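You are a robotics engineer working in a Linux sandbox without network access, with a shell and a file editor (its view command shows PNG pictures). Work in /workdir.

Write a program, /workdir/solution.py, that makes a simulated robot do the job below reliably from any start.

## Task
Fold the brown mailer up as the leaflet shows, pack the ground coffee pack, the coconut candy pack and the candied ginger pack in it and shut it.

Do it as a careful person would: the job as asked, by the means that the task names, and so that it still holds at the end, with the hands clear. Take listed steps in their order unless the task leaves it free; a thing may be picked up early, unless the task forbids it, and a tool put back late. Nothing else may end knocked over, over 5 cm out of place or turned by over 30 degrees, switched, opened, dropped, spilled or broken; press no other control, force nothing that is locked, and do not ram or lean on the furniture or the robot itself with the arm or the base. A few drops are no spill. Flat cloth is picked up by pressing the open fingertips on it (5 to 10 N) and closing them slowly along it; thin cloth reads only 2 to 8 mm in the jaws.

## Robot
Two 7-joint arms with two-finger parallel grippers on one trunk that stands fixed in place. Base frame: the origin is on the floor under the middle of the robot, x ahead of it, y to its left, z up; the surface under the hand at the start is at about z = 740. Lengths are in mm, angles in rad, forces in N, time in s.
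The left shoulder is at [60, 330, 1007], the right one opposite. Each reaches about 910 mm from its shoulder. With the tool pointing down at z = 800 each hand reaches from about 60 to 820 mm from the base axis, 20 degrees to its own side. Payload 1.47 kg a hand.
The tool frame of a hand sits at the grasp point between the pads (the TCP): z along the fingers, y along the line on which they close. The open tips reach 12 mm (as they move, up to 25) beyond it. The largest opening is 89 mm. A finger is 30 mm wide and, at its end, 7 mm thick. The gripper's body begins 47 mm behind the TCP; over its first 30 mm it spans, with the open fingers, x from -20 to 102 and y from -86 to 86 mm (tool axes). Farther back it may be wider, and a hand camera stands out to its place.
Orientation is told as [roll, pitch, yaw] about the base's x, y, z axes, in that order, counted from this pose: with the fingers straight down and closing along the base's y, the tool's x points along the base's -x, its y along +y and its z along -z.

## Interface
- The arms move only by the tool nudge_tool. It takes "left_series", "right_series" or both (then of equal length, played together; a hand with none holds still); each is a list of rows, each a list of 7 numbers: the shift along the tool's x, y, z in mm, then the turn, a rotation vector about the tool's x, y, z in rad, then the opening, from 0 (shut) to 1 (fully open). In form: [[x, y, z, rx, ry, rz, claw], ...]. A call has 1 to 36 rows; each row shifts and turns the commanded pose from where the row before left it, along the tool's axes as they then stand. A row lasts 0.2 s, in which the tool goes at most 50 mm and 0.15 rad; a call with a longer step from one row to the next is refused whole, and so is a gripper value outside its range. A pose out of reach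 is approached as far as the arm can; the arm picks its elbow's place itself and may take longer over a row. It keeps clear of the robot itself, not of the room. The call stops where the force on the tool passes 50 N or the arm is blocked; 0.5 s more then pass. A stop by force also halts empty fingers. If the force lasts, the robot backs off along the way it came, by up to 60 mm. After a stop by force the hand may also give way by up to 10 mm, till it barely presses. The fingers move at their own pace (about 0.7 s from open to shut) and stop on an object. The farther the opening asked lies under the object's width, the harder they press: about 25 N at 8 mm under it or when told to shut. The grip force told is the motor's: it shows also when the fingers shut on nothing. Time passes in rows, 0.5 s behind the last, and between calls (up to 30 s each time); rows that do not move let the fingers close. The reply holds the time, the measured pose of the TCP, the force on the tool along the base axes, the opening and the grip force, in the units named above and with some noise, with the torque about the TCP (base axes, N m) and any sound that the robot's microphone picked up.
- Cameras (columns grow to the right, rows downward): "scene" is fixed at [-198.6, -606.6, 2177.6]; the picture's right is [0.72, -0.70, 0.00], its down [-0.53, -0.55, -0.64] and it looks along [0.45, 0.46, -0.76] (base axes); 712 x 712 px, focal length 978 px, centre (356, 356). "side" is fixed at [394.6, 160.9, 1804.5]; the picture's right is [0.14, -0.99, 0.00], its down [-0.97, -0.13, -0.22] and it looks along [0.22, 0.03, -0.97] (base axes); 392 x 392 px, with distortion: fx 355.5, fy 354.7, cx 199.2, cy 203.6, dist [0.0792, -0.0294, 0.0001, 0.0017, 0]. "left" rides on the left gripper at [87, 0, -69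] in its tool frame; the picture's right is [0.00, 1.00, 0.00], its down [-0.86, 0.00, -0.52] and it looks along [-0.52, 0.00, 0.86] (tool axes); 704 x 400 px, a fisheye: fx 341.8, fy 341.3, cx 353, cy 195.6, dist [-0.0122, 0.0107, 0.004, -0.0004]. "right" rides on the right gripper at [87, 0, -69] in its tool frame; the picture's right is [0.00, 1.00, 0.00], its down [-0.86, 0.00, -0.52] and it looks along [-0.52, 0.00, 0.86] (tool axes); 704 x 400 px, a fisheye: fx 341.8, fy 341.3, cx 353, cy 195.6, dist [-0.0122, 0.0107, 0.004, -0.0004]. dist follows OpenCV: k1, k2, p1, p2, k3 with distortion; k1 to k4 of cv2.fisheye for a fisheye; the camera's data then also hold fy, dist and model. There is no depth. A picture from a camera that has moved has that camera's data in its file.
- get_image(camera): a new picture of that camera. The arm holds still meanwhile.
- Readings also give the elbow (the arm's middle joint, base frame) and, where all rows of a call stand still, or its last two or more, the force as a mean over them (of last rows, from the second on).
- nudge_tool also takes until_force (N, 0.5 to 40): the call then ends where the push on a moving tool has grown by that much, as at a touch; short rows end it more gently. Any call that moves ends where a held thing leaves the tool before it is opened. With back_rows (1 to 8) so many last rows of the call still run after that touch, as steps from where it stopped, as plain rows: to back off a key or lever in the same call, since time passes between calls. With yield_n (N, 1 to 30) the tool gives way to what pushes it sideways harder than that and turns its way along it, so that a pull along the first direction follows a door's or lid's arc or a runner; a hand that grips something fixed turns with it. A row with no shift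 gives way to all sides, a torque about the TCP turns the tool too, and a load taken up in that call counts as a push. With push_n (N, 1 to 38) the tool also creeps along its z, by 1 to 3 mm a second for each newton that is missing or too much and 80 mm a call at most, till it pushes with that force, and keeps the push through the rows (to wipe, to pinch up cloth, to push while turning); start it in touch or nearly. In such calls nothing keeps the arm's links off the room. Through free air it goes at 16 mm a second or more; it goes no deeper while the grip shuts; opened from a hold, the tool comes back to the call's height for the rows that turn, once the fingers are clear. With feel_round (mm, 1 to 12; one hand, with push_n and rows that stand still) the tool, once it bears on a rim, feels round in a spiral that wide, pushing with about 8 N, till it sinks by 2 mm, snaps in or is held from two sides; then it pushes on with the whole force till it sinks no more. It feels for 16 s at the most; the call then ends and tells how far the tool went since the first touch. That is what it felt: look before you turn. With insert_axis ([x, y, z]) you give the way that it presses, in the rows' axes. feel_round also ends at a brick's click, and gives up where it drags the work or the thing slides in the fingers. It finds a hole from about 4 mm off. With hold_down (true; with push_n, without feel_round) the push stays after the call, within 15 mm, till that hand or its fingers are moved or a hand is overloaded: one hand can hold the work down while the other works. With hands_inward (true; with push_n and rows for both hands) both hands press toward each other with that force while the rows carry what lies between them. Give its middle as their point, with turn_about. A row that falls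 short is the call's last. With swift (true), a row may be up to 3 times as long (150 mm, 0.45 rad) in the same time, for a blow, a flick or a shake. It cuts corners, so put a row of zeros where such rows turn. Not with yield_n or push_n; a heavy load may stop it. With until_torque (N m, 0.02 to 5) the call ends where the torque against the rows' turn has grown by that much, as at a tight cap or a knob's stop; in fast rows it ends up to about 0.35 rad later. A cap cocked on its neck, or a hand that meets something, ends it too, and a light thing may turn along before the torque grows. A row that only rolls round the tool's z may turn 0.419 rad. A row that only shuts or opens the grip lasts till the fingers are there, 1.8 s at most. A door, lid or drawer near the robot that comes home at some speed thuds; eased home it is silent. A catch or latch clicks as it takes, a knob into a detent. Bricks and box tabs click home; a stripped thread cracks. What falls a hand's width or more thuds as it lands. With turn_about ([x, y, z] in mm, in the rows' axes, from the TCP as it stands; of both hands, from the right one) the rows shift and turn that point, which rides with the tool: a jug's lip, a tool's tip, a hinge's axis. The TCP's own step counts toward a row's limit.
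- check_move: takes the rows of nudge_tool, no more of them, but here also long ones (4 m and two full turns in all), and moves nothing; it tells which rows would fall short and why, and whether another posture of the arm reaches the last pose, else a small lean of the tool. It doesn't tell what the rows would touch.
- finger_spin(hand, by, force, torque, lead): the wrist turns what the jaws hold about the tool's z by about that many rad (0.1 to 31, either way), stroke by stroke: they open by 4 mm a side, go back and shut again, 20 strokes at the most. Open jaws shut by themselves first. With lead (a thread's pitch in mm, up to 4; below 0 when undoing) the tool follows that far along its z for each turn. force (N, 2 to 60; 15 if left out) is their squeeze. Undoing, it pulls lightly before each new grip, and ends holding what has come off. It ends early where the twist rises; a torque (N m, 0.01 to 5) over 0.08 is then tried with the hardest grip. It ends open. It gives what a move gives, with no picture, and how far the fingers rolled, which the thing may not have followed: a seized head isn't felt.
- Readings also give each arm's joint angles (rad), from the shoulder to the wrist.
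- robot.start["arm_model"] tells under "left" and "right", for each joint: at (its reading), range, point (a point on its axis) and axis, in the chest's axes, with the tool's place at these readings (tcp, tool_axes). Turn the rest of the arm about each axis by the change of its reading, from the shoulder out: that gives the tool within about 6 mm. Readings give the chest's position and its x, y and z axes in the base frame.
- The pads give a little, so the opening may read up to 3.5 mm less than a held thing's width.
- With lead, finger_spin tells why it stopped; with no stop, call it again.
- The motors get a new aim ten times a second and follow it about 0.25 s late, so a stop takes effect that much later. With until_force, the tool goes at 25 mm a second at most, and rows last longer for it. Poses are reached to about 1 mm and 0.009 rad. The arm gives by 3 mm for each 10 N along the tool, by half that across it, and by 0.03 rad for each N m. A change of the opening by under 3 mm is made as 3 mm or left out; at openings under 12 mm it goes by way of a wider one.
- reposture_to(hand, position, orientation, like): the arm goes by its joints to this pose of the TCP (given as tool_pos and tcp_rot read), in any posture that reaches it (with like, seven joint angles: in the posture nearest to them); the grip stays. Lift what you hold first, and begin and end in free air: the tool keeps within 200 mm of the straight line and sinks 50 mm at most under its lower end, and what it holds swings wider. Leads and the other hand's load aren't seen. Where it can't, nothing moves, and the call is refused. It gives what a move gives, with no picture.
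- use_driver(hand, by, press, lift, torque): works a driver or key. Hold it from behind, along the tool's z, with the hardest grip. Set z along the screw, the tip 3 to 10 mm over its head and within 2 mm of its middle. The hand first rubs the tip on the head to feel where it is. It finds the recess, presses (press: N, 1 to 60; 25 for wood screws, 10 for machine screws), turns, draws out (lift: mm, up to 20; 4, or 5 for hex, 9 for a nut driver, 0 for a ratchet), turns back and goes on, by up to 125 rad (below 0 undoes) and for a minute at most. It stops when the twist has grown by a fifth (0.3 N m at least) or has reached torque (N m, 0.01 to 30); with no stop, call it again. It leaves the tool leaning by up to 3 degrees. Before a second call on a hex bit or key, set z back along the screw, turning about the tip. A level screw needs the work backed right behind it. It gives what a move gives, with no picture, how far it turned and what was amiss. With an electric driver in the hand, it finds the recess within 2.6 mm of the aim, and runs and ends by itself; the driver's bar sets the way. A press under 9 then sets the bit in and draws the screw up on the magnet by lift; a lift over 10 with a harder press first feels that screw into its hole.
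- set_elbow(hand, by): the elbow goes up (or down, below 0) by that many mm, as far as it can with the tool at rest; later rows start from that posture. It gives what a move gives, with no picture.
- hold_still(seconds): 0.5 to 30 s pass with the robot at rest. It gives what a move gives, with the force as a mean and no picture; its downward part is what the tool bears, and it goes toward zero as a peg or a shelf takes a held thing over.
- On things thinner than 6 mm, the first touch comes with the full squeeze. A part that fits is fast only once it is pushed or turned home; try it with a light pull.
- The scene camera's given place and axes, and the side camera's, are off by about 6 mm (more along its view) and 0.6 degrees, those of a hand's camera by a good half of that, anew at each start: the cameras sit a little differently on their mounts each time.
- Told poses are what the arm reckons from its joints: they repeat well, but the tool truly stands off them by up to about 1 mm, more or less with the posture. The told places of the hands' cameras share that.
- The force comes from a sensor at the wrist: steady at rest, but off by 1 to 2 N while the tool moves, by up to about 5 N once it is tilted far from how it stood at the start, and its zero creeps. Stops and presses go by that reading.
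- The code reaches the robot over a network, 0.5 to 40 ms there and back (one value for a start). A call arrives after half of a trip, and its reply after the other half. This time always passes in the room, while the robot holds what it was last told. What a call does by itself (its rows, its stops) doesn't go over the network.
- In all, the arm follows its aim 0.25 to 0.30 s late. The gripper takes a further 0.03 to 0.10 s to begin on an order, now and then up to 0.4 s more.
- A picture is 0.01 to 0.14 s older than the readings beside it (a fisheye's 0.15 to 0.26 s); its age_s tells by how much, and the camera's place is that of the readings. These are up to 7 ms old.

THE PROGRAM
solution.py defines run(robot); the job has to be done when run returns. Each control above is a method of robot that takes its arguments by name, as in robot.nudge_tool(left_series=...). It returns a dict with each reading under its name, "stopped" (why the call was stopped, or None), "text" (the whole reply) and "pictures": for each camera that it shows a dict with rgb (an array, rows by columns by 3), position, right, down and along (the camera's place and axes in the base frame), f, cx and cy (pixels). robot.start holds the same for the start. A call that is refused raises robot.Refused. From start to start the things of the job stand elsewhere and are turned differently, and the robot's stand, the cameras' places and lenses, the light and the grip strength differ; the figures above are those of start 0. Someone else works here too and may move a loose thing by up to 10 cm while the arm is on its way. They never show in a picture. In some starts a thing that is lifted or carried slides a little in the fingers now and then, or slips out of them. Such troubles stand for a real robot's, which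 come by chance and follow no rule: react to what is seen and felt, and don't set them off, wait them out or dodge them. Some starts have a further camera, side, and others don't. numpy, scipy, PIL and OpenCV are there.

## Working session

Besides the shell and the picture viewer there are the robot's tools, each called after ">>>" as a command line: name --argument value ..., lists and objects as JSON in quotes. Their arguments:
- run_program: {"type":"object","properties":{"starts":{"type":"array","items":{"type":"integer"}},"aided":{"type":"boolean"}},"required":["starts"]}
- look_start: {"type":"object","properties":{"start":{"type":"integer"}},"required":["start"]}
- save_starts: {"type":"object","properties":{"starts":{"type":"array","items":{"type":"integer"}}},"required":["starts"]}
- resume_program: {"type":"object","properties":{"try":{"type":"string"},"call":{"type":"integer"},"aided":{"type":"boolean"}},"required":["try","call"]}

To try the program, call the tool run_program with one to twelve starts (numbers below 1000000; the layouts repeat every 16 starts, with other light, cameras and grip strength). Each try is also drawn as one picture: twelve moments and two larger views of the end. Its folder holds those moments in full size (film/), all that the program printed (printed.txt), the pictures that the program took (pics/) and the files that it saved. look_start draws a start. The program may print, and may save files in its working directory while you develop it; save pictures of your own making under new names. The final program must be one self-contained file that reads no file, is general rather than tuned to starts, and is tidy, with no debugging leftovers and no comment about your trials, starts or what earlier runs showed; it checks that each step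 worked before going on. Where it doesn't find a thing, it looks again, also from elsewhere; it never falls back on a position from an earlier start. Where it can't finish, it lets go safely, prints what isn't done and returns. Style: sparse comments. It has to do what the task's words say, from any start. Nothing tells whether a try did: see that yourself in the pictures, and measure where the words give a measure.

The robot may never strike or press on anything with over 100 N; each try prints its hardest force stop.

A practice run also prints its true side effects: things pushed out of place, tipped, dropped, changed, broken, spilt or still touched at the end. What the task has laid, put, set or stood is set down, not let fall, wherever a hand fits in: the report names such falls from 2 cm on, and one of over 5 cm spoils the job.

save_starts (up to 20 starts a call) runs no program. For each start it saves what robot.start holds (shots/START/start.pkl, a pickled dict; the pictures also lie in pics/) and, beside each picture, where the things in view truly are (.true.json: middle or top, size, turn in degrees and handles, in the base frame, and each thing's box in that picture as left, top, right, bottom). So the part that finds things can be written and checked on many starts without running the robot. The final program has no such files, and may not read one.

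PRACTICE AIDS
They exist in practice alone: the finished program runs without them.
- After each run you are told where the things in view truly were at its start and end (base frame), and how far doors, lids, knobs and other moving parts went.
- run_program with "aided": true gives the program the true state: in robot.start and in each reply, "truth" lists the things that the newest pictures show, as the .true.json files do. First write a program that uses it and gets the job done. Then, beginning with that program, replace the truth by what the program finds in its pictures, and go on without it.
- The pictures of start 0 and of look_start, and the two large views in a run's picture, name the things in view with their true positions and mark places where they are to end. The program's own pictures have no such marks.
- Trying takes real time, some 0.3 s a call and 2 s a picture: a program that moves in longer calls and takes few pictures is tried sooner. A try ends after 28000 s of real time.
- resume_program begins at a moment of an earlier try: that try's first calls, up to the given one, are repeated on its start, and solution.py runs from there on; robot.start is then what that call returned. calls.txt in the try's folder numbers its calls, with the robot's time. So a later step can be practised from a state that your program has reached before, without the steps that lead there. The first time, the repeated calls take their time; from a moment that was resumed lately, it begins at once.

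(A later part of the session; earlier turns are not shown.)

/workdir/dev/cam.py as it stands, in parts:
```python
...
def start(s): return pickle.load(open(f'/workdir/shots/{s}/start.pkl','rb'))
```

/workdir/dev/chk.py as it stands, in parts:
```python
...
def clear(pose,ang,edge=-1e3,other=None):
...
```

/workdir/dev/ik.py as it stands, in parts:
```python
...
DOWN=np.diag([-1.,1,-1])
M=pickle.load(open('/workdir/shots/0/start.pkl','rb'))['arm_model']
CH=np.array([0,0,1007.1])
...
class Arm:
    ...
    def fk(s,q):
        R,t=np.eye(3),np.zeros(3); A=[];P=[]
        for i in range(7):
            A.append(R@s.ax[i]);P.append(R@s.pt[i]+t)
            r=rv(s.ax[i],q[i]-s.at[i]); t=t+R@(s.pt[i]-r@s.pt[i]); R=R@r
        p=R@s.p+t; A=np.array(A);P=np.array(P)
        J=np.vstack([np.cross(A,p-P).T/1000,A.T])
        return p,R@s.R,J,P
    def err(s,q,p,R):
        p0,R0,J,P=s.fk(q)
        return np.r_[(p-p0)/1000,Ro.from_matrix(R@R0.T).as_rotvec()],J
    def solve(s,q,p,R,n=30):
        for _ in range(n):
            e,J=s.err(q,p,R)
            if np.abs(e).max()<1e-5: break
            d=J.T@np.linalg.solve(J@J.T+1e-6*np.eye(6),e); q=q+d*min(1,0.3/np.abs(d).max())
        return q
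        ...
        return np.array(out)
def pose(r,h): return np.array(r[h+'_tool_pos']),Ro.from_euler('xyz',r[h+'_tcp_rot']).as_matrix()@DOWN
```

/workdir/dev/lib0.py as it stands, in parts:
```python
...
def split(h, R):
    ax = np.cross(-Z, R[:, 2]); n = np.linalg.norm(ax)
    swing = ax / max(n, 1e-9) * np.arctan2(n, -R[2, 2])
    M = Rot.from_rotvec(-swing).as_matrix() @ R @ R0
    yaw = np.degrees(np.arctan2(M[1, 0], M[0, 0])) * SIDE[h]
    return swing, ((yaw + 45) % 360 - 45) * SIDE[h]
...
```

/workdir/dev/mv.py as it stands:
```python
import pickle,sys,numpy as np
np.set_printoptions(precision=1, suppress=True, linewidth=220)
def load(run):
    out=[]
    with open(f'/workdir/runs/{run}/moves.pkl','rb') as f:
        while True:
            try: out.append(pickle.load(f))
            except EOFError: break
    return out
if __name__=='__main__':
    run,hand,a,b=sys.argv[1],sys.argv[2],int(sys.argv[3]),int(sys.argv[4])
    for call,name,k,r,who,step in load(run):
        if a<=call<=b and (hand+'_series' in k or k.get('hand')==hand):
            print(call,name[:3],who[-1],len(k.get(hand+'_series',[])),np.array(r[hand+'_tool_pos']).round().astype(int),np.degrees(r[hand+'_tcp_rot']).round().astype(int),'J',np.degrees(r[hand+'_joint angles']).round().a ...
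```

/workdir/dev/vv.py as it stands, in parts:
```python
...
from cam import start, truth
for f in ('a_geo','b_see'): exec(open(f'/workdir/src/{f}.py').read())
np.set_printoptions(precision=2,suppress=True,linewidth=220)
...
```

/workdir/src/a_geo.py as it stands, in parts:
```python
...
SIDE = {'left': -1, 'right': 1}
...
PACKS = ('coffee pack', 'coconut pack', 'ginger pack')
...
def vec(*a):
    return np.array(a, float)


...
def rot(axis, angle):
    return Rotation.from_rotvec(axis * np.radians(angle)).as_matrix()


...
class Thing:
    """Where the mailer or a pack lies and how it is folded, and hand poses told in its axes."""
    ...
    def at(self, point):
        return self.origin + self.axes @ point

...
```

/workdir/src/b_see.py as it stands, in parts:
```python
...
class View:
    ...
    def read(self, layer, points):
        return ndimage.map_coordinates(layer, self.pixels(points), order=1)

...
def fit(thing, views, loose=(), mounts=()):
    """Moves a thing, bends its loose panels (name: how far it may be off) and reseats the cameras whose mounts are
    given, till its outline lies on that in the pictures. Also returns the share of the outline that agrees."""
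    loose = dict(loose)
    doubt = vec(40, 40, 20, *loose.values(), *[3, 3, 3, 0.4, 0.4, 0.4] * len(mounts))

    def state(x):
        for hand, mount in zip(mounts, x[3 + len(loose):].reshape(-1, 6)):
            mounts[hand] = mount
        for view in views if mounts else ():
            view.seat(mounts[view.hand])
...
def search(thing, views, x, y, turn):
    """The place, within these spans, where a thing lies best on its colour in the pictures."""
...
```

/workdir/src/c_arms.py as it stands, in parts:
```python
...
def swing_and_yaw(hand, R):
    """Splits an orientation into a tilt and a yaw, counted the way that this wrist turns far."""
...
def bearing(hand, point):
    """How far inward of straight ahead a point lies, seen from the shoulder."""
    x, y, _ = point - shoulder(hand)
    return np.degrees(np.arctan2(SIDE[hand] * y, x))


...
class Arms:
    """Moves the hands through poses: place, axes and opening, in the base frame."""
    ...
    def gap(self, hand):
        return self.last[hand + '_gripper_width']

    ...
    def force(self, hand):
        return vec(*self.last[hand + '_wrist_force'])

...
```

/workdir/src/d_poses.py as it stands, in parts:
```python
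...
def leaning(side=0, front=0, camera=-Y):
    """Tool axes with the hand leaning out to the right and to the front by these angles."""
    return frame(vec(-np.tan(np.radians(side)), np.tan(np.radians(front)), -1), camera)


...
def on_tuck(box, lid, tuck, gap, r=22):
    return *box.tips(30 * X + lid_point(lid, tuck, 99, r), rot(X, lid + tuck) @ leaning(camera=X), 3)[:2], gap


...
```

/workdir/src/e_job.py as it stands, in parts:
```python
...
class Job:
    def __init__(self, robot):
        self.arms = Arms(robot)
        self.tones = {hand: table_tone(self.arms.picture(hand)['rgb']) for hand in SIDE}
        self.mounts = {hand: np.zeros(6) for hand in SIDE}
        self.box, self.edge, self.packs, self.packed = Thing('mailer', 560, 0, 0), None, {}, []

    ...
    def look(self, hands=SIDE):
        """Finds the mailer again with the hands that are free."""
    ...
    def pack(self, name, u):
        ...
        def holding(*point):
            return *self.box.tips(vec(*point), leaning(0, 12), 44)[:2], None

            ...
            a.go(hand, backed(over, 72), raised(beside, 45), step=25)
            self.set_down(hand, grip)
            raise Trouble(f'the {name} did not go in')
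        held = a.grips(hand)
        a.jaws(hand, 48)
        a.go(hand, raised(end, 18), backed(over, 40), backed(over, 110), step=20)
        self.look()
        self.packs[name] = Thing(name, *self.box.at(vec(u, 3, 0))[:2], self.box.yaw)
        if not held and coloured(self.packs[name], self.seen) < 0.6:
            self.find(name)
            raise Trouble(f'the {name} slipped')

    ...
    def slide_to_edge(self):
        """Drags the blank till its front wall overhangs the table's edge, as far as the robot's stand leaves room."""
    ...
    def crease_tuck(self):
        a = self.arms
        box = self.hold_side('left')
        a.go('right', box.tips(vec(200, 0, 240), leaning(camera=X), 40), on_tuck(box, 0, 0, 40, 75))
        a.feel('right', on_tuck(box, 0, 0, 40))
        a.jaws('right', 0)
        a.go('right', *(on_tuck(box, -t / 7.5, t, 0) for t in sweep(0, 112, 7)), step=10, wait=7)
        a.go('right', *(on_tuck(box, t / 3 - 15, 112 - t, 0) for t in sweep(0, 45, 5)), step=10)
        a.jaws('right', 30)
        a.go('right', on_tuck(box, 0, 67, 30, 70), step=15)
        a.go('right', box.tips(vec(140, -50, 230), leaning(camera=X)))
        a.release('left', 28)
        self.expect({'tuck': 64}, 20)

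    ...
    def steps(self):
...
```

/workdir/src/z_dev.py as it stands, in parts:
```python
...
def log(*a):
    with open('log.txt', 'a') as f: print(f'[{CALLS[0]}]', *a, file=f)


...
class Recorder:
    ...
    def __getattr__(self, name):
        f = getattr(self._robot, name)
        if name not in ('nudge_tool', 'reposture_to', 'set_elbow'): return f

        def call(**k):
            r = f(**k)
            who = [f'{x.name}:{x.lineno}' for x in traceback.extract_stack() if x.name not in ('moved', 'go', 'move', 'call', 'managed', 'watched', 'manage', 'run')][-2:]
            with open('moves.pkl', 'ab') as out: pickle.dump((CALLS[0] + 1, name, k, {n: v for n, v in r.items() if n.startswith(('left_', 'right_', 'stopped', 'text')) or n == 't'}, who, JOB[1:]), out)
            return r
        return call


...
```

```bash
cd /workdir; cat > /tmp/a.py <<'E'
import sys; sys.path.insert(0,'/workdir/dev')
from ik import *
import pickle
D=[]
for run in ['051_start%d'%i for i in (1,4,6,8,11,13)]:
    L=load(run); prev=None
    for c,n,k,r,w,s in L:
        for h in ('left','right'):
            if prev and n=='nudge_tool' and h+'_series' in k and not r['stopped'] and 'out of reach' not in r['text']:
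                D.append((run,c,h,np.array(prev[h+'_joint angles']),np.array(k[h+'_series']),np.array(r[h+'_joint angles']),w[-1]))
        prev=r
pickle.dump(D,open('/tmp/D.pkl','wb')); print(len(D))
A={h:Arm(h) for h in ('left','right')}
def sim(h,q,rows):
    a=A[h]; p,R=a.fk(q)[:2]
    for r in rows:
        for _ in range(2):
            p=p+R@r[:3]/2; R=R@Ro.from_rotvec(r[3:6]/2).as_matrix(); q=a.solve(q,p,R,3)
    return q
for run,c,h,q0,rows,q1,w in D:
    if run=='051_start11' and 140<c<302 and np.abs(q1-q0).max()>0.1:
        q=sim(h,q0,rows); print(c,h[0],w,len(rows),np.degrees(q0).round().astype(int),np.degrees(q1).round().astype(int),np.degrees(q-q1).round().astype(int))
E
python3 /tmp/a.py
```

```text
2667
146 l views:743 36 [ 23  -3  -3 118   0  65 110] [  45  -26  -23  138  -10   67 -144] [ 3  0 -3  0 -2  0  1]
146 r views:743 36 [ 31   3  -1 110   0  67 120] [  44  -16  -11  131   -3   65 -138] [ 0  0  0  0  0  0 -1]
147 l views:743 1 [  45  -26  -23  138  -10   67 -144] [  46  -27  -24  138  -11   67 -151] [0 0 0 0 0 0 0]
147 r views:743 1 [  44  -16  -11  131   -3   65 -138] [  45  -17  -12  131   -3   65 -145] [0 0 0 0 0 0 0]
153 l hold_down:924 36 [  46  -27  -23  138  -11   67 -151] [ 34  13 -10 119  29  45  86] [ 3  0 -3  0  1  1 -2]
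154 l hold_down:924 3 [ 34  13 -10 119  29  45  86] [ 34  23 -10 120  39  36  83] [-2  0  2  0 -1  0  1]
165 r reach_under_front:954 9 [  47  -17  -14  131   -4   65 -144] [ 45  11  19 144 -73  32 -50] [ 1  0 -1  0  0 -1  0]
166 r feel:507 4 [ 45  11  19 144 -73  32 -50] [ 44  19  16 141 -83  31 -43] [0 0 0 0 0 0 0]
167 r start_back:974 36 [ 44  19  16 141 -83  31 -43] [ 34   3  16 136 -50  31 -89] [ 1  0 -1  0  0  0  0]
169 r start_back:975 18 [ 34   3  16 136 -50  31 -89] [ 43  11  21 145 -73  32 -50] [ 1  0 -1  0  0  0  0]
170 r start_back:976 13 [ 43  11  21 145 -73  32 -50] [  32  -33  -27  135  -15   76 -122] [-1 -1  1  1  0  0 -1]
172 l lift:539 2 [ 33  27  -8 119  43  33  79] [ 35  18 -11 119  35  40  87] [0 0 0 0 0 0 0]
173 l hold_down:924 6 [ 35  18 -11 119  35  40  87] [120  31 -68 145  89  12  62] [ -86  -22   62    0 -172   -9  138]
174 l feel:507 3 [120  31 -68 145  89  12  62] [115  36 -62 142 101  14  53] [0 0 0 0 0 0 0]
179 r views:743 7 [  32  -33  -27  135  -15   76 -122] [  52  -18  -18  132   -6   65 -142] [ 1 -1  0  1  0  0  1]
183 r bend_back:961 32 [  49  -18  -16  132   -5   65 -143] [ 16  43 -17 101  74  66 -48] [ 1  0 -2  1  0  0  0]
184 r bend_back:962 36 [ 16  43 -17 101  74  66 -48] [ 31   8 -12 133  65  46 -30] [ 2  0 -2  0  1  0 -1]
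186 r bend_back:963 19 [ 31   8 -12 133  65  46 -30] [ 18  32 -18 108  70  65 -43] [-1  0  2  0  0  0  0]
187 r bend_back:965 5 [ 18  32 -18 108  70  65 -43] [ 25  -4 -23 138  44  53 -27] [ 1  0 -1  0 -1  0  1]
189 l lift:539 2 [114  36 -61 142 103  14  51] [134  28 -84 149  69  13  77] [ 0 -1  0  0 -2 -1  1]
190 l views:743 36 [134  28 -84 149  69  13  77] [ 161   33 -146  141   19   69 -169] [ 28  -6 -24   0 -15  -4  13]
190 r views:743 36 [ 25  -4 -23 137  44  54 -27] [  49  -20  -15  134   -5   65 -138] [-2  0  2  1  1  0 -1]
191 l views:743 1 [ 161   33 -146  141   19   69 -169] [ 164   33 -149  140   17   70 -176] [-1  0  1  0  1  0  0]
203 l slide_to_edge:912 7 [  44  -29  -21  140  -11   68 -150] [  43    6  -27  143   16   32 -153] [ 1  0 -1  0  1  0 -1]
203 r slide_to_edge:912 7 [  50  -19  -15  134   -5   65 -142] [  45   10  -17  137   16   31 -140] [ 2  0 -2  0  1  0 -1]
204 l feel:507 3 [  43    6  -27  143   16   32 -153] [  41   11  -24  143   23   27 -158] [0 0 0 0 0 0 0]
215 l lift:539 4 [  43   11  -22  143   23   26 -155] [  43  -10  -24  138    2   49 -138] [ 2  0 -2  0  0  0  0]
217 r lift:539 4 [  41   13  -15  140   20   26 -146] [  41   -6  -17  134    5   49 -133] [ 2  0 -2  0  0  0  0]
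218 l views:743 4 [  43  -10  -24  138    2   49 -138] [  48  -29  -21  140  -11   67 -146] [-4  0  3  0  2  0 -2]
218 r views:743 4 [  41   -6  -17  134    5   49 -133] [  47  -23  -14  137   -6   66 -144] [-2  0  2  0  1  0  0]
224 l hold_down:924 36 [  46  -29  -19  140  -10   67 -147] [ 25   3   5 132  27  39  93] [ 2  0 -2  0  0  0  0]
225 l hold_down:924 3 [ 25   3   5 132  27  39  93] [ 25  14   8 133  36  26  91] [0 0 0 0 0 0 0]
235 r reach_under_front:954 8 [  47  -23  -14  136   -6   66 -144] [ 36   7  26 149 -75  31 -49] [ 0  1 -1  0 -1  0  0]
236 r feel:507 4 [ 36   7  26 149 -75  31 -49] [ 35  17  23 145 -87  31 -42] [0 0 0 0 0 0 0]
237 r fold_front:989 36 [ 35  17  23 145 -87  31 -42] [ 27  14  19 137 -77  26 -65] [0 0 0 0 0 0 0]
239 r fold_front:990 14 [ 27  14  19 137 -77  26 -65] [ 30   9  23 144 -75  28 -59] [0 0 0 0 0 0 0]
240 r fold_front:991 12 [ 30   9  23 144 -75  28 -59] [  23  -31  -20  135  -10   75 -127] [-1 -1  1  1  0  0  0]
242 l lift:539 3 [ 24  19   9 132  39  23  87] [ 26   7   5 132  30  35  97] [0 0 0 0 0 0 0]
243 l views:743 36 [ 26   7   5 132  30  35  97] [  40  -26  -14  139   -6   66 -143] [-1  0  0  0  0  0 -1]
243 r views:743 36 [  23  -31  -20  135  -10   75 -127] [  42  -22  -11  136   -5   66 -145] [0 0 0 0 0 0 0]
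244 l views:743 1 [  40  -26  -14  139   -6   66 -143] [  41  -27  -15  140   -7   67 -150] [0 0 0 0 0 0 0]
250 l hold_down:924 36 [  45  -28  -19  140   -9   67 -148] [  6  -9   3 145  29  44  74] [ 1  0 -1  0  0  0  0]
251 l hold_down:924 3 [  6  -9   3 145  29  44  74] [  7   4   4 146  40  31  69] [0 0 0 0 0 0 1]
262 r bend_back:961 31 [  46  -21  -14  135   -5   65 -145] [ 15  36 -18 102  68  69 -44] [ 1  0 -1  1  0  0  0]
263 r bend_back:962 36 [ 15  36 -18 102  68  69 -44] [ 54  30 -14 106  10  45  33] [ 1  0 -1  0  1 -1  0]
266 r bend_back:963 31 [ 57  30 -16 107  12  44  32] [ 17  27 -19 111  66  68 -43] [ 0  1 -1 -1  0  1  0]
267 r bend_back:965 4 [ 17  27 -19 111  66  68 -43] [ 22   0 -24 133  43  58 -31] [ 1  0 -1  0 -1  0  1]
270 l lift:539 3 [  8  10   5 146  45  26  64] [  7 -10   2 145  29  45  81] [ 0  0  0  0 -1  0  1]
271 l views:743 36 [  7 -10   2 145  29  45  81] [  44  -29  -17  141   -9   67 -141] [ 2 -1 -2  1 -1  0  1]
271 r views:743 36 [ 22   0 -24 133  43  58 -30] [  43  -24  -11  138   -4   65 -140] [ 1 -1 -1  1 -1  0  0]
272 l views:743 1 [  44  -29  -17  141   -9   67 -141] [  45  -30  -18  141  -10   68 -147] [0 0 0 0 0 0 0]
278 r fold_ears:1003 36 [  45  -24  -11  138   -5   66 -144] [  8 -12  23 137   6  53 109] [ 1  0 -1  0 -1  0  0]
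279 r fold_ears:1003 1 [  8 -12  23 137   6  53 109] [  7 -11  24 137   6  53 117] [0 0 0 0 0 0 0]
280 r pinch:931 4 [  7 -11  24 137   6  53 117] [ 11   9  29 133  -7  39 134] [0 0 0 0 0 0 0]
281 r feel:507 5 [ 11   9  29 133  -7  39 134] [ 13  15  27 134 -12  33 138] [0 0 0 0 0 0 0]
297 l fold_ears:1007 10 [  45  -29  -18  141  -10   68 -147] [ 106  -70 -113  127  -25   34 -175] [-68 111  64  -6 109  47 -66]
298 l fold_ears:1008 36 [ 106  -70 -113  127  -25   34 -175] [ 168  -17 -143  139  -59   16 -100] [ 62   3 -57   5  50 -10 -37]
300 l fold_ears:1009 18 [ 168  -17 -143  139  -59   16 -100] [ 176  -23 -168  112 -158  -45   -7] [ 17   0 -20   1  10  -2  -9]
```

```bash
cd /workdir; cat >> dev/ik.py <<'E'
def track(a,q,p,R,n=6):
    for _ in range(n):
        e,J=a.err(q,p,R)
        if np.abs(e).max()<2e-4: break
        J=J.copy()
        for _ in range(4):
            d=J.T@np.linalg.solve(J@J.T+1e-5*np.eye(6),e)
            d*=min(1,0.25/max(np.abs(d).max(),1e-9))
            bad=((q>=a.lim[:,1]-1e-6)&(d>0))|((q<=a.lim[:,0]+1e-6)&(d<0))
            if not bad.any(): break
            J[:,bad]=0
        q=np.clip(q+d,a.lim[:,0],a.lim[:,1])
    return q
E
cat > /tmp/a.py <<'E'
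import sys; sys.path.insert(0,'/workdir/dev')
from ik import *
import pickle
D=pickle.load(open('/tmp/D.pkl','rb'))
A={h:Arm(h) for h in ('left','right')}
def sim(h,q,rows):
    a=A[h]; p,R=a.fk(q)[:2]; hit=set()
    for r in rows:
        for _ in range(2):
            p=p+R@r[:3]/2; R=R@Ro.from_rotvec(r[3:6]/2).as_matrix(); q=track(a,q,p,R)
            hit|=set(np.flatnonzero((q>=a.lim[:,1]-1e-3)|(q<=a.lim[:,0]+1e-3))+1)
    return q,hit
for run,c,h,q0,rows,q1,w in D:
    if np.abs(q1-q0).max()>0.1:
        q,hit=sim(h,q0,rows)
        if hit or np.abs(q-q1).max()>0.12: print(run[9:],c,h[0],w,len(rows),np.degrees(q0).round().astype(int),np.degrees(q1).round().astype(int),np.degrees(q-q1).round().astype(int),[int(x) for x in hit])
E
time python3 /tmp/a.py | sed 's/  */ /g'
```

```text
1 117 r feel:507 5 [ 6 -11 80 161 -47 27 -50] [ 12 19 65 155 -83 46 -29] [-40 -40 45 5 36 -32 -21] []
1 120 r start_back:975 17 [ 28 -22 35 157 -29 30 -93] [-11 13 94 158 -70 46 -36] [-8 -7 9 1 5 -6 -3] []
1 293 l fold_ears:1007 10 [ 49 -49 -6 154 -5 76 -134] [ 88 -66 -114 154 -38 23 -168] [ 2 5 0 1 10 -3 -7] [7]
1 321 r fold_ears:1007 10 [ 43 -48 -1 153 -1 75 -137] [ 94 -65 -112 150 -30 27 -175] [ 1 0 0 0 0 -1 0] [7]
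1 322 r fold_ears:1008 36 [ 94 -65 -112 150 -30 27 -175] [ 134 7 -91 161 -23 3 -114] [ 17 -11 -23 -5 -37 7 27] []
1 368 l back_off:555 4 [ 56 -112 -45 177 -38 96 -117] [ 50 -93 -27 167 -16 89 -127] [ 17 -9 -5 -1 -11 7 15] []
1 409 l back_off:555 4 [ 58 -111 -43 176 -36 96 -116] [ 50 -94 -26 167 -16 89 -126] [ 17 -9 -5 -1 -11 7 15] []
1 449 l back_off:555 4 [ 59 -111 -42 176 -36 96 -114] [ 51 -94 -25 167 -16 89 -126] [ 18 -9 -5 -1 -11 7 16] []
4 169 l feel:507 3 [ 58 14 -27 142 -48 0 171] [ 66 21 -35 141 -46 -6 171] [-1 0 0 -1 -4 0 4] [7]
4 184 l lift:537 4 [ 71 24 -40 142 -44 -10 172] [ 69 22 -35 143 -32 -8 160] [ -1 -2 -2 -2 -13 2 11] []
4 265 l fold_ears:1007 10 [ 41 -21 -17 134 -6 65 -152] [ 110 -78 -110 118 -34 40 -168] [ 3 7 -3 1 11 -4 -7] [7]
4 266 l fold_ears:1008 36 [ 110 -78 -110 118 -34 40 -168] [ 165 -24 -141 131 -59 19 -103] [ 10 2 -10 1 7 -3 -5] [1]
4 292 r fold_ears:1007 10 [ 43 -16 -14 131 -4 65 -149] [ 118 -79 -110 113 -32 40 -169] [ 3 6 -3 1 10 -3 -6] [7]
4 293 r fold_ears:1008 36 [ 118 -79 -110 113 -32 40 -169] [ 167 -30 -136 126 -63 25 -102] [ 8 3 -9 1 6 -5 -4] [1]
4 332 l curl_side:1059 7 [ 44 -26 -18 138 -8 66 -149] [ 89 -33 -102 160 -8 14 -175] [ 2 0 -1 0 1 -2 0] [7]
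4 333 l feel:507 4 [ 89 -33 -102 160 -8 14 -175] [ 102 -36 -118 159 -17 8 -172] [ 0 1 1 0 5 0 -3] [7]
4 334 l curl_side:1061 34 [ 102 -36 -118 159 -17 8 -172] [ 94 -20 -76 153 -22 12 -130] [ -4 4 7 0 14 -1 -10] []
4 335 l curl_side:1062 36 [ 94 -20 -76 153 -22 12 -130] [ 94 14 -60 138 9 27 -140] [ 59 -30 -61 -2 -50 6 36] []
6 79 l slide_to_edge:912 10 [ 22 8 -1 106 0 67 -159] [ 23 54 -2 74 -9 24 -127] [ 3 0 -4 1 8 0 -5] []
6 309 l fold_ears:1007 10 [ 20 -1 -4 117 0 65 -164] [ 125 -91 -102 87 -40 57 -169] [-177 174 172 1 13 -5 -6] [7]
6 337 r fold_ears:1007 10 [ 7 3 16 112 -1 66 -157] [ -45 79 66 88 -21 47 -175] [ 0 0 0 1 0 -1 0] [7]
6 338 r fold_ears:1008 36 [ -45 79 66 88 -21 47 -175] [ -2 39 32 106 -48 28 -118] [ 8 -2 -10 1 10 -4 -6] [7]
6 378 l curl_side:1059 7 [ 16 -5 2 121 0 65 -162] [ 111 -40 -117 141 -15 20 -167] [ 4 4 -2 0 11 -1 -8] [7]
6 379 l feel:507 4 [ 111 -40 -117 141 -15 20 -167] [ 115 -46 -124 139 -26 17 -161] [ 2 3 -1 1 9 -1 -6] []
6 381 l curl_side:1062 36 [ 130 -25 -113 133 -25 18 -133] [ 160 -32 -128 115 -49 45 -107] [ 7 4 -9 1 6 -5 -3] []
6 383 l curl_side:1063 20 [ 160 -32 -128 115 -49 45 -107] [ 157 -37 -121 112 -57 56 -104] [ 6 5 -8 0 7 -4 -4] []
6 432 r curl_side:1059 7 [ 12 -5 8 120 1 65 -161] [ 105 -53 -112 139 -47 25 -141] [ 13 19 -7 3 47 -9 -34] [7]
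6 620 l fold_wing:1077 6 [ 10 1 10 113 0 65 -160] [ -31 50 49 85 0 54 -175] [ 0 0 1 0 0 -1 0] [7]
6 621 l fold_wing:1078 36 [ -31 50 49 85 0 54 -175] [ 1 30 31 104 -47 35 -119] [ 10 -2 -12 1 8 -4 -5] [7]
6 644 r fold_wing:1077 6 [ -6 1 25 114 0 65 -161] [ -32 50 49 86 0 54 -175] [0 0 0 0 0 0 0] [7]
6 645 r fold_wing:1078 36 [ -32 50 49 86 0 54 -175] [ 0 29 31 105 -48 35 -118] [ 10 -2 -12 1 9 -4 -5] [7]
6 674 r crease_tuck:1089 36 [ 25 43 2 59 -2 78 117] [105 117 -76 119 46 -18 166] [ 0 1 0 -1 1 1 0] [2, 7]
6 676 r crease_tuck:1090 10 [105 117 -76 119 46 -18 166] [ 99 59 -68 129 16 -21 140] [ 1 1 -3 1 -10 0 9] []
6 693 l tuck_in:1101 12 [ 5 1 15 114 0 65 -160] [ -64 100 83 109 -43 47 -160] [ 3 -16 -8 2 24 -9 -15] [7]
6 716 l tuck_in:1101 12 [ 6 1 15 114 0 65 -160] [ -63 99 83 110 -43 46 -159] [ 3 -16 -8 2 25 -9 -16] [7]
8 255 l fold_ears:1007 10 [ 41 -16 -12 131 -3 65 -149] [ 117 -76 -112 116 -30 36 -168] [ 3 5 -3 0 10 -3 -7] [7]
8 256 l fold_ears:1008 36 [ 117 -76 -112 116 -30 36 -168] [ 172 -28 -141 126 -59 23 -101] [ 3 1 -3 0 2 -1 -1] [1]
8 284 r fold_ears:1007 10 [ 36 -20 -13 134 -5 65 -155] [ 111 -82 -108 113 -36 46 -169] [ 3 7 -4 1 10 -4 -6] [7]
8 285 r fold_ears:1008 36 [ 111 -82 -108 113 -36 46 -169] [ 155 -29 -131 130 -66 24 -103] [ 14 6 -15 1 11 -7 -7] []
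8 325 l curl_side:1059 7 [ 43 -25 -18 138 -8 66 -150] [ 91 -32 -102 161 -6 13 -176] [ 2 0 -1 0 0 -1 1] [7]
8 326 l feel:507 4 [ 91 -32 -102 161 -6 13 -176] [ 103 -36 -118 160 -14 6 -173] [ 0 0 1 0 3 0 -2] [7]
8 327 l curl_side:1061 34 [ 103 -36 -118 160 -14 6 -173] [ 95 -18 -76 153 -20 12 -130] [ -5 3 7 1 15 -1 -11] []
11 173 l hold_down:924 6 [ 35 18 -11 119 35 40 87] [120 31 -68 145 89 12 62] [ -33 -18 11 6 -142 -18 113] [7]
11 190 l views:743 36 [134 28 -84 149 69 13 77] [ 161 33 -146 141 19 69 -169] [ 14 -4 -11 0 -8 -3 7] [1]
11 191 l views:743 1 [ 161 33 -146 141 19 69 -169] [ 164 33 -149 140 17 70 -176] [ 1 -1 -1 0 -1 0 1] [7]
11 297 l fold_ears:1007 10 [ 45 -29 -18 141 -10 68 -147] [ 106 -70 -113 127 -25 34 -175] [1 0 0 0 0 0 0] [7]
11 298 l fold_ears:1008 36 [ 106 -70 -113 127 -25 34 -175] [ 168 -17 -143 139 -59 16 -100] [ 7 1 -7 0 3 -2 -2] [1, 7]
11 300 l fold_ears:1009 18 [ 168 -17 -143 139 -59 16 -100] [ 176 -23 -168 112 -158 -45 -7] [-1 0 3 -1 -2 0 2] [1, 3]
11 307 l release:546 3 [ 177 -19 -156 116 -175 -42 16] [ 166 -14 -147 114 -175 -51 17] [ 7 1 -8 0 3 0 -3] [1]
11 308 l back_off:555 4 [ 166 -14 -147 114 -175 -51 17] [ 159 -10 -138 106 -175 -63 19] [ 6 1 -7 0 2 0 -2] []
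11 313 l views:743 36 [ 159 -10 -138 106 -175 -63 19] [ 171 -1 -149 114 -176 -64 19] [ 4 7 -3 6 1 -1 1] [1, 5]
11 330 l fold_ears:1007 10 [ 47 -30 -19 141 -10 68 -146] [ 106 -70 -113 127 -25 34 -175] [0 0 0 0 0 0 0] [7]
11 331 l fold_ears:1008 36 [ 106 -70 -113 127 -25 34 -175] [ 169 -17 -144 139 -58 15 -100] [ 6 1 -6 0 3 -2 -2] [1, 7]
11 333 l fold_ears:1009 18 [ 169 -17 -144 139 -58 15 -100] [ 176 -23 -167 112 -159 -44 -5] [-1 0 1 0 -1 0 1] [1, 3]
11 340 l release:546 3 [ 176 -19 -156 116 -174 -42 16] [ 166 -14 -146 114 -175 -51 17] [ 7 1 -8 0 3 0 -3] [1]
11 341 l back_off:555 4 [ 166 -14 -146 114 -175 -51 17] [ 158 -10 -137 106 -175 -63 19] [ 7 1 -8 0 2 0 -2] []
11 346 l views:743 36 [ 158 -10 -137 106 -175 -63 19] [ 173 0 -152 114 -176 -64 19] [ 2 7 -1 6 1 -1 1] [1, 5]
11 369 l fold_ears:1007 10 [ 47 -30 -19 141 -10 68 -146] [ 105 -69 -113 129 -24 34 -175] [ 1 0 0 0 0 -1 0] [7]
11 370 l fold_ears:1008 36 [ 105 -69 -113 129 -24 34 -175] [ 169 -17 -143 140 -59 15 -99] [ 6 1 -6 0 4 -2 -3] [1, 7]
11 372 l fold_ears:1009 18 [ 169 -17 -143 140 -59 15 -99] [ 173 -23 -164 113 -161 -44 -4] [ 2 0 -2 0 1 0 -1] [1, 3]
11 379 l release:546 3 [ 176 -18 -156 118 -174 -41 17] [ 165 -13 -145 115 -175 -50 18] [ 7 1 -9 0 3 0 -3] [1]
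11 380 l back_off:555 4 [ 165 -13 -145 115 -175 -50 18] [ 156 -9 -135 107 -175 -62 19] [ 8 1 -9 0 2 0 -2] []
13 228 l fold_ears:1007 10 [ 43 -19 -18 133 -6 65 -151] [ 113 -79 -110 115 -33 41 -169] [ 3 6 -3 1 10 -4 -6] [7]
13 229 l fold_ears:1008 36 [ 113 -79 -110 115 -33 41 -169] [ 162 -28 -136 128 -63 23 -102] [ 13 4 -14 1 10 -6 -6] [1]
13 258 r fold_ears:1007 10 [ 41 -17 -14 132 -4 65 -151] [ 115 -78 -111 115 -32 39 -169] [ 3 6 -3 1 10 -3 -6] [7]
13 259 r fold_ears:1008 36 [ 115 -78 -111 115 -32 39 -169] [ 160 -31 -130 127 -67 27 -98] [ 15 6 -17 1 13 -8 -7] [1]
13 297 l curl_side:1059 7 [ 44 -25 -19 138 -8 66 -150] [ 92 -33 -103 160 -9 14 -174] [ 1 1 0 0 1 -1 -1] [7]
13 298 l feel:507 4 [ 92 -33 -103 160 -9 14 -174] [ 103 -37 -118 158 -18 8 -171] [ 1 1 1 0 6 0 -4] [7]
13 299 l curl_side:1061 34 [ 103 -37 -118 158 -18 8 -171] [ 96 -19 -78 152 -23 12 -130] [ -4 4 6 1 14 -1 -10] []
13 302 l curl_side:1063 20 [ 153 -17 -120 134 -41 35 -105] [ 149 -22 -114 131 -48 46 -100] [ 6 5 -7 0 7 -3 -5] []
13 351 r curl_side:1059 7 [ 45 -24 -18 137 -8 66 -148] [ 94 -31 -102 162 -2 10 -175] [ 1 0 0 0 1 -1 0] [7]
13 352 r feel:507 4 [ 94 -31 -102 162 -2 10 -175] [ 107 -35 -118 160 -11 3 -172] [ 0 0 1 0 4 0 -3] [7]
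13 353 r curl_side:1061 34 [ 107 -35 -118 160 -11 3 -172] [ 99 -16 -77 151 -16 11 -130] [ -5 3 7 1 13 -1 -10] []
13 356 r curl_side:1063 20 [ 156 -19 -121 133 -44 37 -100] [ 152 -25 -114 129 -50 48 -96] [ 7 6 -9 1 7 -4 -5] []
13 551 l fold_wing:1077 6 [ 39 -16 -13 131 -4 65 -153] [ 119 -75 -94 109 -49 58 -143] [ 11 35 -23 3 50 -15 -32] [7]
13 575 r fold_wing:1077 6 [ 41 -17 -16 132 -5 65 -152] [ 117 -74 -94 112 -49 56 -142] [ 11 36 -22 3 50 -15 -33] [7]
13 609 r crease_tuck:1089 36 [ 25 22 7 93 -3 65 124] [108 88 -54 122 80 -43 115] [ 21 30 -15 13 -40 33 60] [7]
13 618 r views:743 36 [ 124 28 -110 119 27 73 94] [ 159 23 -140 132 16 67 -162] [ 16 -4 -14 0 -7 -1 5] [1]
13 628 l tuck_in:1101 12 [ 42 -18 -15 132 -5 65 -150] [ 103 -88 -105 133 -35 34 -165] [ 3 9 -1 1 15 -5 -10] [7]
real	0m12.521s
user	0m12.649s
sys	0m0.038s
```

```bash
cd /workdir; cat > dev/mock.py <<'E'
"""Offline run of the folding steps on an IK model: python3 dev/mock.py EDGE... ; env STEP=regex V=1"""
import sys,os,re; sys.path.insert(0,'/workdir/dev')
import ik
from ik import np,Ro
G={}
exec(''.join(open(f'/workdir/src/{f}.py').read() for f in ('a_geo','b_see','c_arms','d_poses','e_job')),G)
globals().update({k:v for k,v in G.items() if not k.startswith('__')})
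import traceback
class Robot:
    class Refused(Exception): pass
    def __init__(s):
        s.arm={h:ik.Arm(h) for h in SIDE}; s.q={h:s.arm[h].at.copy() for h in SIDE}
        s.cmd={h:s.arm[h].fk(s.q[h])[:2] for h in SIDE}; s.gap={h:88.9 for h in SIDE}
        s.log=[]; s.start=s.reply(); s.start['arm_model']=ik.M
    def reply(s):
        r={'stopped':None,'text':'heard: click'}
        for h in SIDE:
            p,R=s.cmd[h]
            r|={h+'_tool_pos':list(p),h+'_tcp_rot':list(Ro.from_matrix(R@DOWN).as_euler('xyz')),h+'_gripper_width':s.gap[h]+2,h+'_wrist_force':[0,0,0],h+'_joint angles':list(s.q[h])}
        return r
    def who(s):
        return [f'{x.name}' for x in traceback.extract_stack() if x.name not in ('go','move','nudge_tool','who','feel','reposture_to')][-1]
    def nudge_tool(s,**k):
        w=s.who()
        for h in SIDE:
            a=s.arm[h]
            for r in k.get(h+'_series',[]):
                r=np.array(r); p,R=s.cmd[h]; s.gap[h]=r[6]*88.9
                if np.abs(r[:6]).max()<1e-6: continue
                q0=s.q[h]
                for t in (0.5,1):
                    s.cmd[h]=p+R@r[:3]*t,R@Ro.from_rotvec(r[3:6]*t).as_matrix(); s.q[h]=ik.track(a,s.q[h],*s.cmd[h],8)
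                e=a.err(s.q[h],*s.cmd[h])[0]
                s.log.append((h,w,s.q[h].copy(),np.linalg.norm(e[:3])*1000+100*np.linalg.norm(e[3:]),np.abs(s.q[h]-q0).max(),s.cmd[h][0],a.fk(s.q[h])[3][3]))
        return s.reply()
    def reposture_to(s,hand,position,orientation,like):
        a=s.arm[hand]; p,R=np.array(position),Ro.from_euler('xyz',orientation).as_matrix()@DOWN
        q=ik.track(a,np.clip(like,a.lim[:,0],a.lim[:,1]),p,R,40); q0=s.q[hand]
        path=np.array([a.fk(q0+(q-q0)*t)[0] for t in np.linspace(0,1,11)])
        s.swing.append((hand,int(np.linalg.norm(path-np.linspace(path[0],path[-1],11),axis=1).max()),int(path[:,2].min())))
        s.q[hand]=q; s.cmd[hand]=p,R
        return s.reply()
    def get_image(s,camera): return s.reply()|{'pictures':{camera:{'rgb':None}}}
G['table_tone']=lambda rgb:0
G['View']=lambda *a:None
G['locate']=lambda thing,*a,**k:thing
G['fit']=lambda thing,*a,**k:(thing,1)
G['bend']=lambda thing,name,views:thing.angles[name]
G['coloured']=lambda *a:1
Arms.bear=lambda s,hand,*a:(s.holding.add(hand),True)[1]
Arms.grips=lambda s,h:True
def job_at(edge,y=0):
    r=Robot(); r.swing=[]; j=Job(r); j.edge=edge
    front=max(edge-45,209); j.box=Thing('mailer',front+105,y,-90)
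    j.slide_to_edge.__func__
    j.packs={n:Thing(n,edge+x,yy,-90) for n,x,yy in zip(PACKS,(70,70,170),(430,-430,-430))}
    return r,j
def report(edge,y=0):
    r,j=job_at(edge,y); print('#### edge',edge,'y',y)
    j.look()
    for name,step,*d in j.steps()[5:]:
        r.log.clear(); r.swing.clear()
        try: step(*d)
        except Trouble as t: print('  TROUBLE',name,t); j.arms.holding.clear()
        if not re.search(os.environ.get('STEP','.'),name): continue
        for h in SIDE:
            L=[l for l in r.log if l[0]==h]
            if not L: continue
            Q=np.array([l[2] for l in L]); lim=r.arm[h].lim
            m=np.degrees(np.minimum(Q-lim[:,0],lim[:,1]-Q).min(0)); err=max(L,key=lambda l:l[3]); fast=max(L,key=lambda l:l[4])
            sw=[x[1:] for x in r.swing if x[0]==h and x[1]>40]
            flags=[f'J{i+1}:{v:.0f}' for i,v in enumerate(m) if v<12]+([f'ERR {err[3]:.0f} in {err[1]}'] if err[3]>2 else [])+([f'fast {np.degrees(fast[4]):.0f} in {fast[1]}'] if fast[4]>0.7 else [])+([f'swing {sw}'] if sw else [])
            if flags: print(f'  {name[:22]:22s} {h[0]}',' '.join(flags))
            if os.environ.get('V')==h:
                for i,l in enumerate(L):
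                    if i%int(os.environ.get('N',6))==0: print('     ',l[1],np.degrees(l[2]).round().astype(int),l[5].round().astype(int),l[6].round().astype(int),round(l[3]))
if __name__=='__main__':
    for e in sys.argv[1:]: report(*map(float,e.split(',')))
E
time python3 dev/mock.py 229 380 430 531
```

```text
#### edge 229.0 y 0
  fold the left ears     l J4:5 J7:0 fast 49 in fold_ears
  fold the right ears    r J4:5 J7:0 fast 49 in fold_ears
  fold the left side     l J2:0 J4:0 ERR 91 in curl_side fast 57 in curl_side swing [(270, 863)]
  fold the right side    l J4:7
  fold the right side    r J2:0 J4:0 J5:9 J7:0 ERR 88 in curl_side fast 88 in curl_side swing [(296, 979)]
  set the mailer straigh l J4:7
  put the coffee pack in l J7:5
  put the ginger pack in r J7:12
  fold the left wing     l J7:0 fast 52 in fold_wing
  fold the right wing    r J7:0 fast 51 in fold_wing
  crease the tuck flap   r J1:0 J2:1 J7:0 fast 120 in crease_tuck swing [(145, 841)]
  shut the lid           l J7:0
  shut the lid           r J7:4
#### edge 380.0 y 0
  crease the back wall   l J7:0 swing [(79, 979)]
  fold the left ears     l J1:0 J3:2 J5:0 J7:0 ERR 179 in fold_ears fast 53 in fold_ears swing [(252, 956)]
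  fold the right ears    r J1:0 J3:2 J5:0 J7:0 ERR 179 in fold_ears fast 53 in fold_ears swing [(252, 956)]
  fold the left side     l J4:10 J7:0
  fold the right side    r J4:9 J7:0
  put the coffee pack in l J7:12
  put the coconut pack i r J7:12
  put the ginger pack in r J7:12
  fold the left wing     l J7:0 fast 52 in fold_wing
  fold the right wing    r J7:0 fast 51 in fold_wing
  crease the tuck flap   r J1:0 J2:1 J7:0 fast 120 in crease_tuck swing [(145, 841)]
  shut the lid           l J7:0
  shut the lid           r J7:4
#### edge 430.0 y 0
  crease the back wall   l J7:8
  fold the left ears     l J1:0 J7:0 fast 52 in fold_ears swing [(42, 980)]
  fold the right ears    r J1:0 J7:0 fast 54 in fold_ears swing [(42, 980)]
  fold the left side     l J7:0
  fold the right side    r J7:0 swing [(143, 842)]
  put the coconut pack i r J7:12
  fold the left wing     l J1:3 J7:0 ERR 6 in fold_wing fast 84 in fold_wing
  fold the right wing    r J1:4 J7:0 ERR 7 in fold_wing fast 83 in fold_wing
  crease the tuck flap   r J1:0 J2:1 J7:0 fast 80 in crease_tuck swing [(115, 867)]
  shut the lid           l J7:0
  shut the lid           r J7:12
#### edge 531.0 y 0
  fold the left ears     l J7:0
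  fold the right ears    r J7:0
  fold the left side     l J1:0 J7:0 fast 66 in curl_side swing [(45, 934)]
  fold the right side    r J1:0 J7:0 fast 62 in curl_side swing [(50, 930)]
  put the coffee pack in l J7:8
  put the coconut pack i r J7:12
  TROUBLE put the ginger pack in the ginger pack lies out of reach
  fold the left wing     l J7:0
  fold the right wing    r J7:0
  crease the tuck flap   r J2:0 J7:0
  shut the lid           l J7:0 fast 57 in tuck_in swing [(75, 906)]
real	0m16.628s
user	0m16.748s
sys	0m0.048s
```

```bash
cd /workdir; cat > dev/seeds.py <<'E'
import sys,os,re; sys.path.insert(0,'/workdir/dev')
from mock import *
def segments(edge):
    r,j=job_at(edge); segs={h:[] for h in SIDE}; cur=[None]
    rp,nd=r.reposture_to,r.nudge_tool
    def rep(hand,**k):
        out=rp(hand=hand,**k); segs[hand].append([cur[0],r.cmd[hand],[]]); return out
    def nudge(**k):
        for h in SIDE:
            p,R=r.cmd[h]
            for row in k.get(h+'_series',[]):
                row=np.array(row)
                if np.abs(row[:6]).max()>1e-6 and segs[h]:
                    p,R=p+R@row[:3],R@Ro.from_rotvec(row[3:6]).as_matrix(); segs[h][-1][2].append((p,R)); 
                    if len(segs[h][-1][2])==6: segs[h][-1][0]=cur[0]
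        return nd(**k)
    r.reposture_to,r.nudge_tool=rep,nudge
    j.look()
    for name,step,*d in j.steps()[5:]:
        cur[0]=name
        try: step(*d)
        except Trouble: j.arms.holding.clear()
    return r,segs
def seed(h,p,R,kind):
    t=bearing(h,p); y=swing_and_yaw(h,R)[1]
    a,b,c,d,e=kind
    return np.radians([t+a,b,c,120,d,72,t+y-180+e])
KINDS={'up':(0,0,0,0,0),'out+':(-90,40,90,-28,28),'OUT+':(-75,65,90,-50,45),'out-':(90,-40,-90,-28,28),'in+':(90,30,-90,22,-22),'in-':(-90,-30,90,22,-22)}
if __name__=='__main__':
  for edge in map(float,sys.argv[2:]):
    r,segs=segments(edge); print('### edge',edge)
    for h in SIDE:
        a=r.arm[h]
        for name,(p,R),way in segs[h]:
            if len(way)<8 or not re.search(sys.argv[1],name+' '+h): continue
            out=[]
            for kn,kind in KINDS.items():
                q=ik.track(a,np.clip(seed(h,p,R,kind),a.lim[:,0],a.lim[:,1]),p,R,40); Q=[q]; err=0
                for P in way:
                    q=ik.track(a,q,*P,10); Q.append(q); e=a.err(q,*P)[0]; err=max(err,np.linalg.norm(e[:3])*1000+100*np.linalg.norm(e[3:]))
                Q=np.array(Q); m=np.degrees(np.minimum(Q-a.lim[:,0],a.lim[:,1]-Q).min(0))
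                out.append(f"{kn}:"+(f'E{err:.0f}' if err>2 else ''.join(str(i+1) for i in range(7) if m[i]<6)+f'/{np.degrees(np.abs(np.diff(Q,axis=0)).max()):.0f}'))
            print(f'{name[-14:]:14s} {h[0]} {len(way):3d}',' '.join(f'{o:13s}' for o in out))
E
time python3 dev/seeds.py "left ears left|left side left|left wing left|tuck flap right|lid left|lid right" 229 300 380 430 480 531
```

```text
### edge 229.0
 the left ears l 137 up:47/23      out+:/11      OUT+:2/11     out-:/11      in+:E309      in-:47/25    
 the left side l 129 up:E83        out+:E77      OUT+:E77      out-:E78      in+:E189      in-:E83      
 the left wing l  60 up:7/50       out+:/9       OUT+:/6       out-:/9       in+:E53       in-:7/72     
shut the lid   l  57 up:7/26       out+:/6       OUT+:/6       out-:/6       in+:E302      in-:7/28     
 the tuck flap r 124 up:E30        out+:E4       OUT+:E4       out-:127/59   in+:127/22    in-:27/20    
shut the lid   r 140 up:7/9        out+:/7       OUT+:/7       out-:/7       in+:7/12      in-:7/12     
### edge 300.0
 the left ears l 137 up:157/73     out+:/15      OUT+:/9       out-:/15      in+:E239      in-:157/73   
 the left side l 130 up:4/35       out+:4/17     OUT+:24/19    out-:4/17     in+:E190      in-:E7       
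 the left wing l  60 up:7/50       out+:/9       OUT+:/6       out-:/9       in+:E53       in-:7/72     
shut the lid   l  57 up:7/26       out+:/6       OUT+:/6       out-:/6       in+:E302      in-:7/28     
 the tuck flap r 124 up:E30        out+:E4       OUT+:E4       out-:127/59   in+:127/22    in-:27/20    
shut the lid   r 140 up:7/9        out+:/7       OUT+:/7       out-:/7       in+:7/12      in-:7/12     
### edge 380.0
 the left ears l 137 up:E179       out+:/19      OUT+:/10      out-:E179     in+:E179      in-:E179     
 the left side l 130 up:7/27       out+:/14      OUT+:/12      out-:/14      in+:E216      in-:7/27     
 the left wing l  60 up:7/50       out+:/9       OUT+:/6       out-:/9       in+:E53       in-:7/72     
shut the lid   l  57 up:7/26       out+:/6       OUT+:/6       out-:/6       in+:E302      in-:7/28     
 the tuck flap r 124 up:E30        out+:E4       OUT+:E4       out-:127/59   in+:127/22    in-:27/20    
shut the lid   r 140 up:7/9        out+:/7       OUT+:/7       out-:/7       in+:7/12      in-:7/12     
### edge 430.0
 the left ears l 137 up:17/52      out+:/17      OUT+:/11      out-:1/17     in+:E65       in-:17/63    
 the left side l 130 up:7/29       out+:/16      OUT+:/9       out-:/16      in+:E192      in-:7/29     
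 the left wing l  60 up:7/94       out+:/9       OUT+:/6       out-:/9       in+:E5        in-:7/77     
shut the lid   l  57 up:7/29       out+:/7       OUT+:/6       out-:/7       in+:E158      in-:7/38     
 the tuck flap r 124 up:127/80     out+:E6       OUT+:E6       out-:127/16   in+:27/11     in-:27/25    
shut the lid   r 140 up:/8         out+:/7       OUT+:/7       out-:/7       in+:7/11      in-:7/11     
### edge 480.0
 the left ears l 137 up:17/70      out+:7/12     OUT+:/10      out-:17/12    in+:E9        in-:7/111    
 the left side l 130 up:17/33      out+:/16      OUT+:/8       out-:/16      in+:E158      in-:17/39    
 the left wing l  60 up:7/41       out+:/9       OUT+:/7       out-:/9       in+:17/21     in-:7/21     
shut the lid   l  57 up:7/57       out+:/7       OUT+:/6       out-:/7       in+:E55       in-:7/67     
 the tuck flap r 124 up:27/45      out+:E390     OUT+:27/66    out-:E390     in+:E390      in-:E390     
shut the lid   r 140 up:/8         out+:/9       OUT+:/11      out-:/9       in+:7/11      in-:7/12     
### edge 531.0
 the left ears l 137 up:7/32       out+:7/9      OUT+:/9       out-:7/9      in+:7/89      in-:E270     
 the left side l 130 up:17/65      out+:/11      OUT+:/8       out-:/11      in+:E48       in-:17/75    
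 the left wing l  60 up:7/27       out+:/9       OUT+:/9       out-:/9       in+:7/59      in-:E277     
shut the lid   l  57 up:7/56       out+:7/7      OUT+:/6       out-:7/7      in+:7/100     in-:E214     
 the tuck flap r 124 up:E5         out+:E5       OUT+:E5       out-:E187     in+:E438      in-:E438     
shut the lid   r 140 up:/10        out+:/10      OUT+:/10      out-:17/25    in+:7/10      in-:7/10     
real	0m43.427s
user	0m43.521s
sys	0m0.052s
```

```bash
cd /workdir; cp -r src /tmp/src_ctx7_start; for v in "30, camera=X" "45, camera=X" "30, camera=-X" "45, camera=-X"; do echo "== $v"; python3 - <<E
import re
s=open('/tmp/src_ctx7_start/d_poses.py').read()
s=s.replace("rot(X, lid + tuck) @ leaning(camera=X), 3)","rot(X, lid + tuck) @ leaning($v), 3)")
open('/workdir/src/d_poses.py','w').write(s)
s=open('/tmp/src_ctx7_start/e_job.py').read()
s=s.replace("vec(200, 0, 240), leaning(camera=X)","vec(200, 0, 240), leaning($v)").replace("vec(140, -50, 230), leaning(camera=X)","vec(140, -50, 230), leaning($v)")
open('/workdir/src/e_job.py','w').write(s)
E
python3 dev/seeds.py "tuck flap right" 380 430 480 531 | grep -v "###"; done
```

```text
== 30, camera=X
 the tuck flap r 125 up:E132       out+:E136     OUT+:E136     out-:E132     in+:E132      in-:E136     
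 the tuck flap r 125 up:E473       out+:E145     OUT+:E145     out-:E142     in+:E142      in-:E145     
 the tuck flap r 125 up:E395       out+:E390     OUT+:67/41    out-:E395     in+:E395      in-:E390     
 the tuck flap r 125 up:5/32       out+:/19      OUT+:/37      out-:1/12     in+:57/52     in-:357/52   
== 45, camera=X
 the tuck flap r 125 up:/16        out+:/38      OUT+:E311     out-:/38      in+:E319      in-:E311     
 the tuck flap r 125 up:/16        out+:/32      OUT+:/13      out-:/32      in+:E350      in-:E344     
 the tuck flap r 125 up:/16        out+:/11      OUT+:/11      out-:/11      in+:57/16     in-:57/16    
 the tuck flap r 125 up:/15        out+:/11      OUT+:/10      out-:/11      in+:57/12     in-:57/12    
== 30, camera=-X
 the tuck flap r  77 up:E132       out+:E311     OUT+:E311     out-:E320     in+:E320      in-:E311     
 the tuck flap r  77 up:E142       out+:6/36     OUT+:6/42     out-:16/34    in+:167/34    in-:67/38    
 the tuck flap r  77 up:E168       out+:56/39    OUT+:56/44    out-:1/19     in+:17/19     in-:567/43   
 the tuck flap r  77 up:E170       out+:5/45     OUT+:E128     out-:1/16     in+:E170      in-:E170     
== 45, camera=-X
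 the tuck flap r  79 up:E171       out+:/16      OUT+:56/33    out-:/16      in+:E171      in-:E171     
 the tuck flap r  79 up:E174       out+:/12      OUT+:5/21     out-:/12      in+:E174      in-:E174     
 the tuck flap r  79 up:E178       out+:/12      OUT+:5/24     out-:/12      in+:7/12      in-:7/12     
 the tuck flap r  79 up:E180       out+:/11      OUT+:5/30     out-:/11      in+:E180      in-:E180     
```

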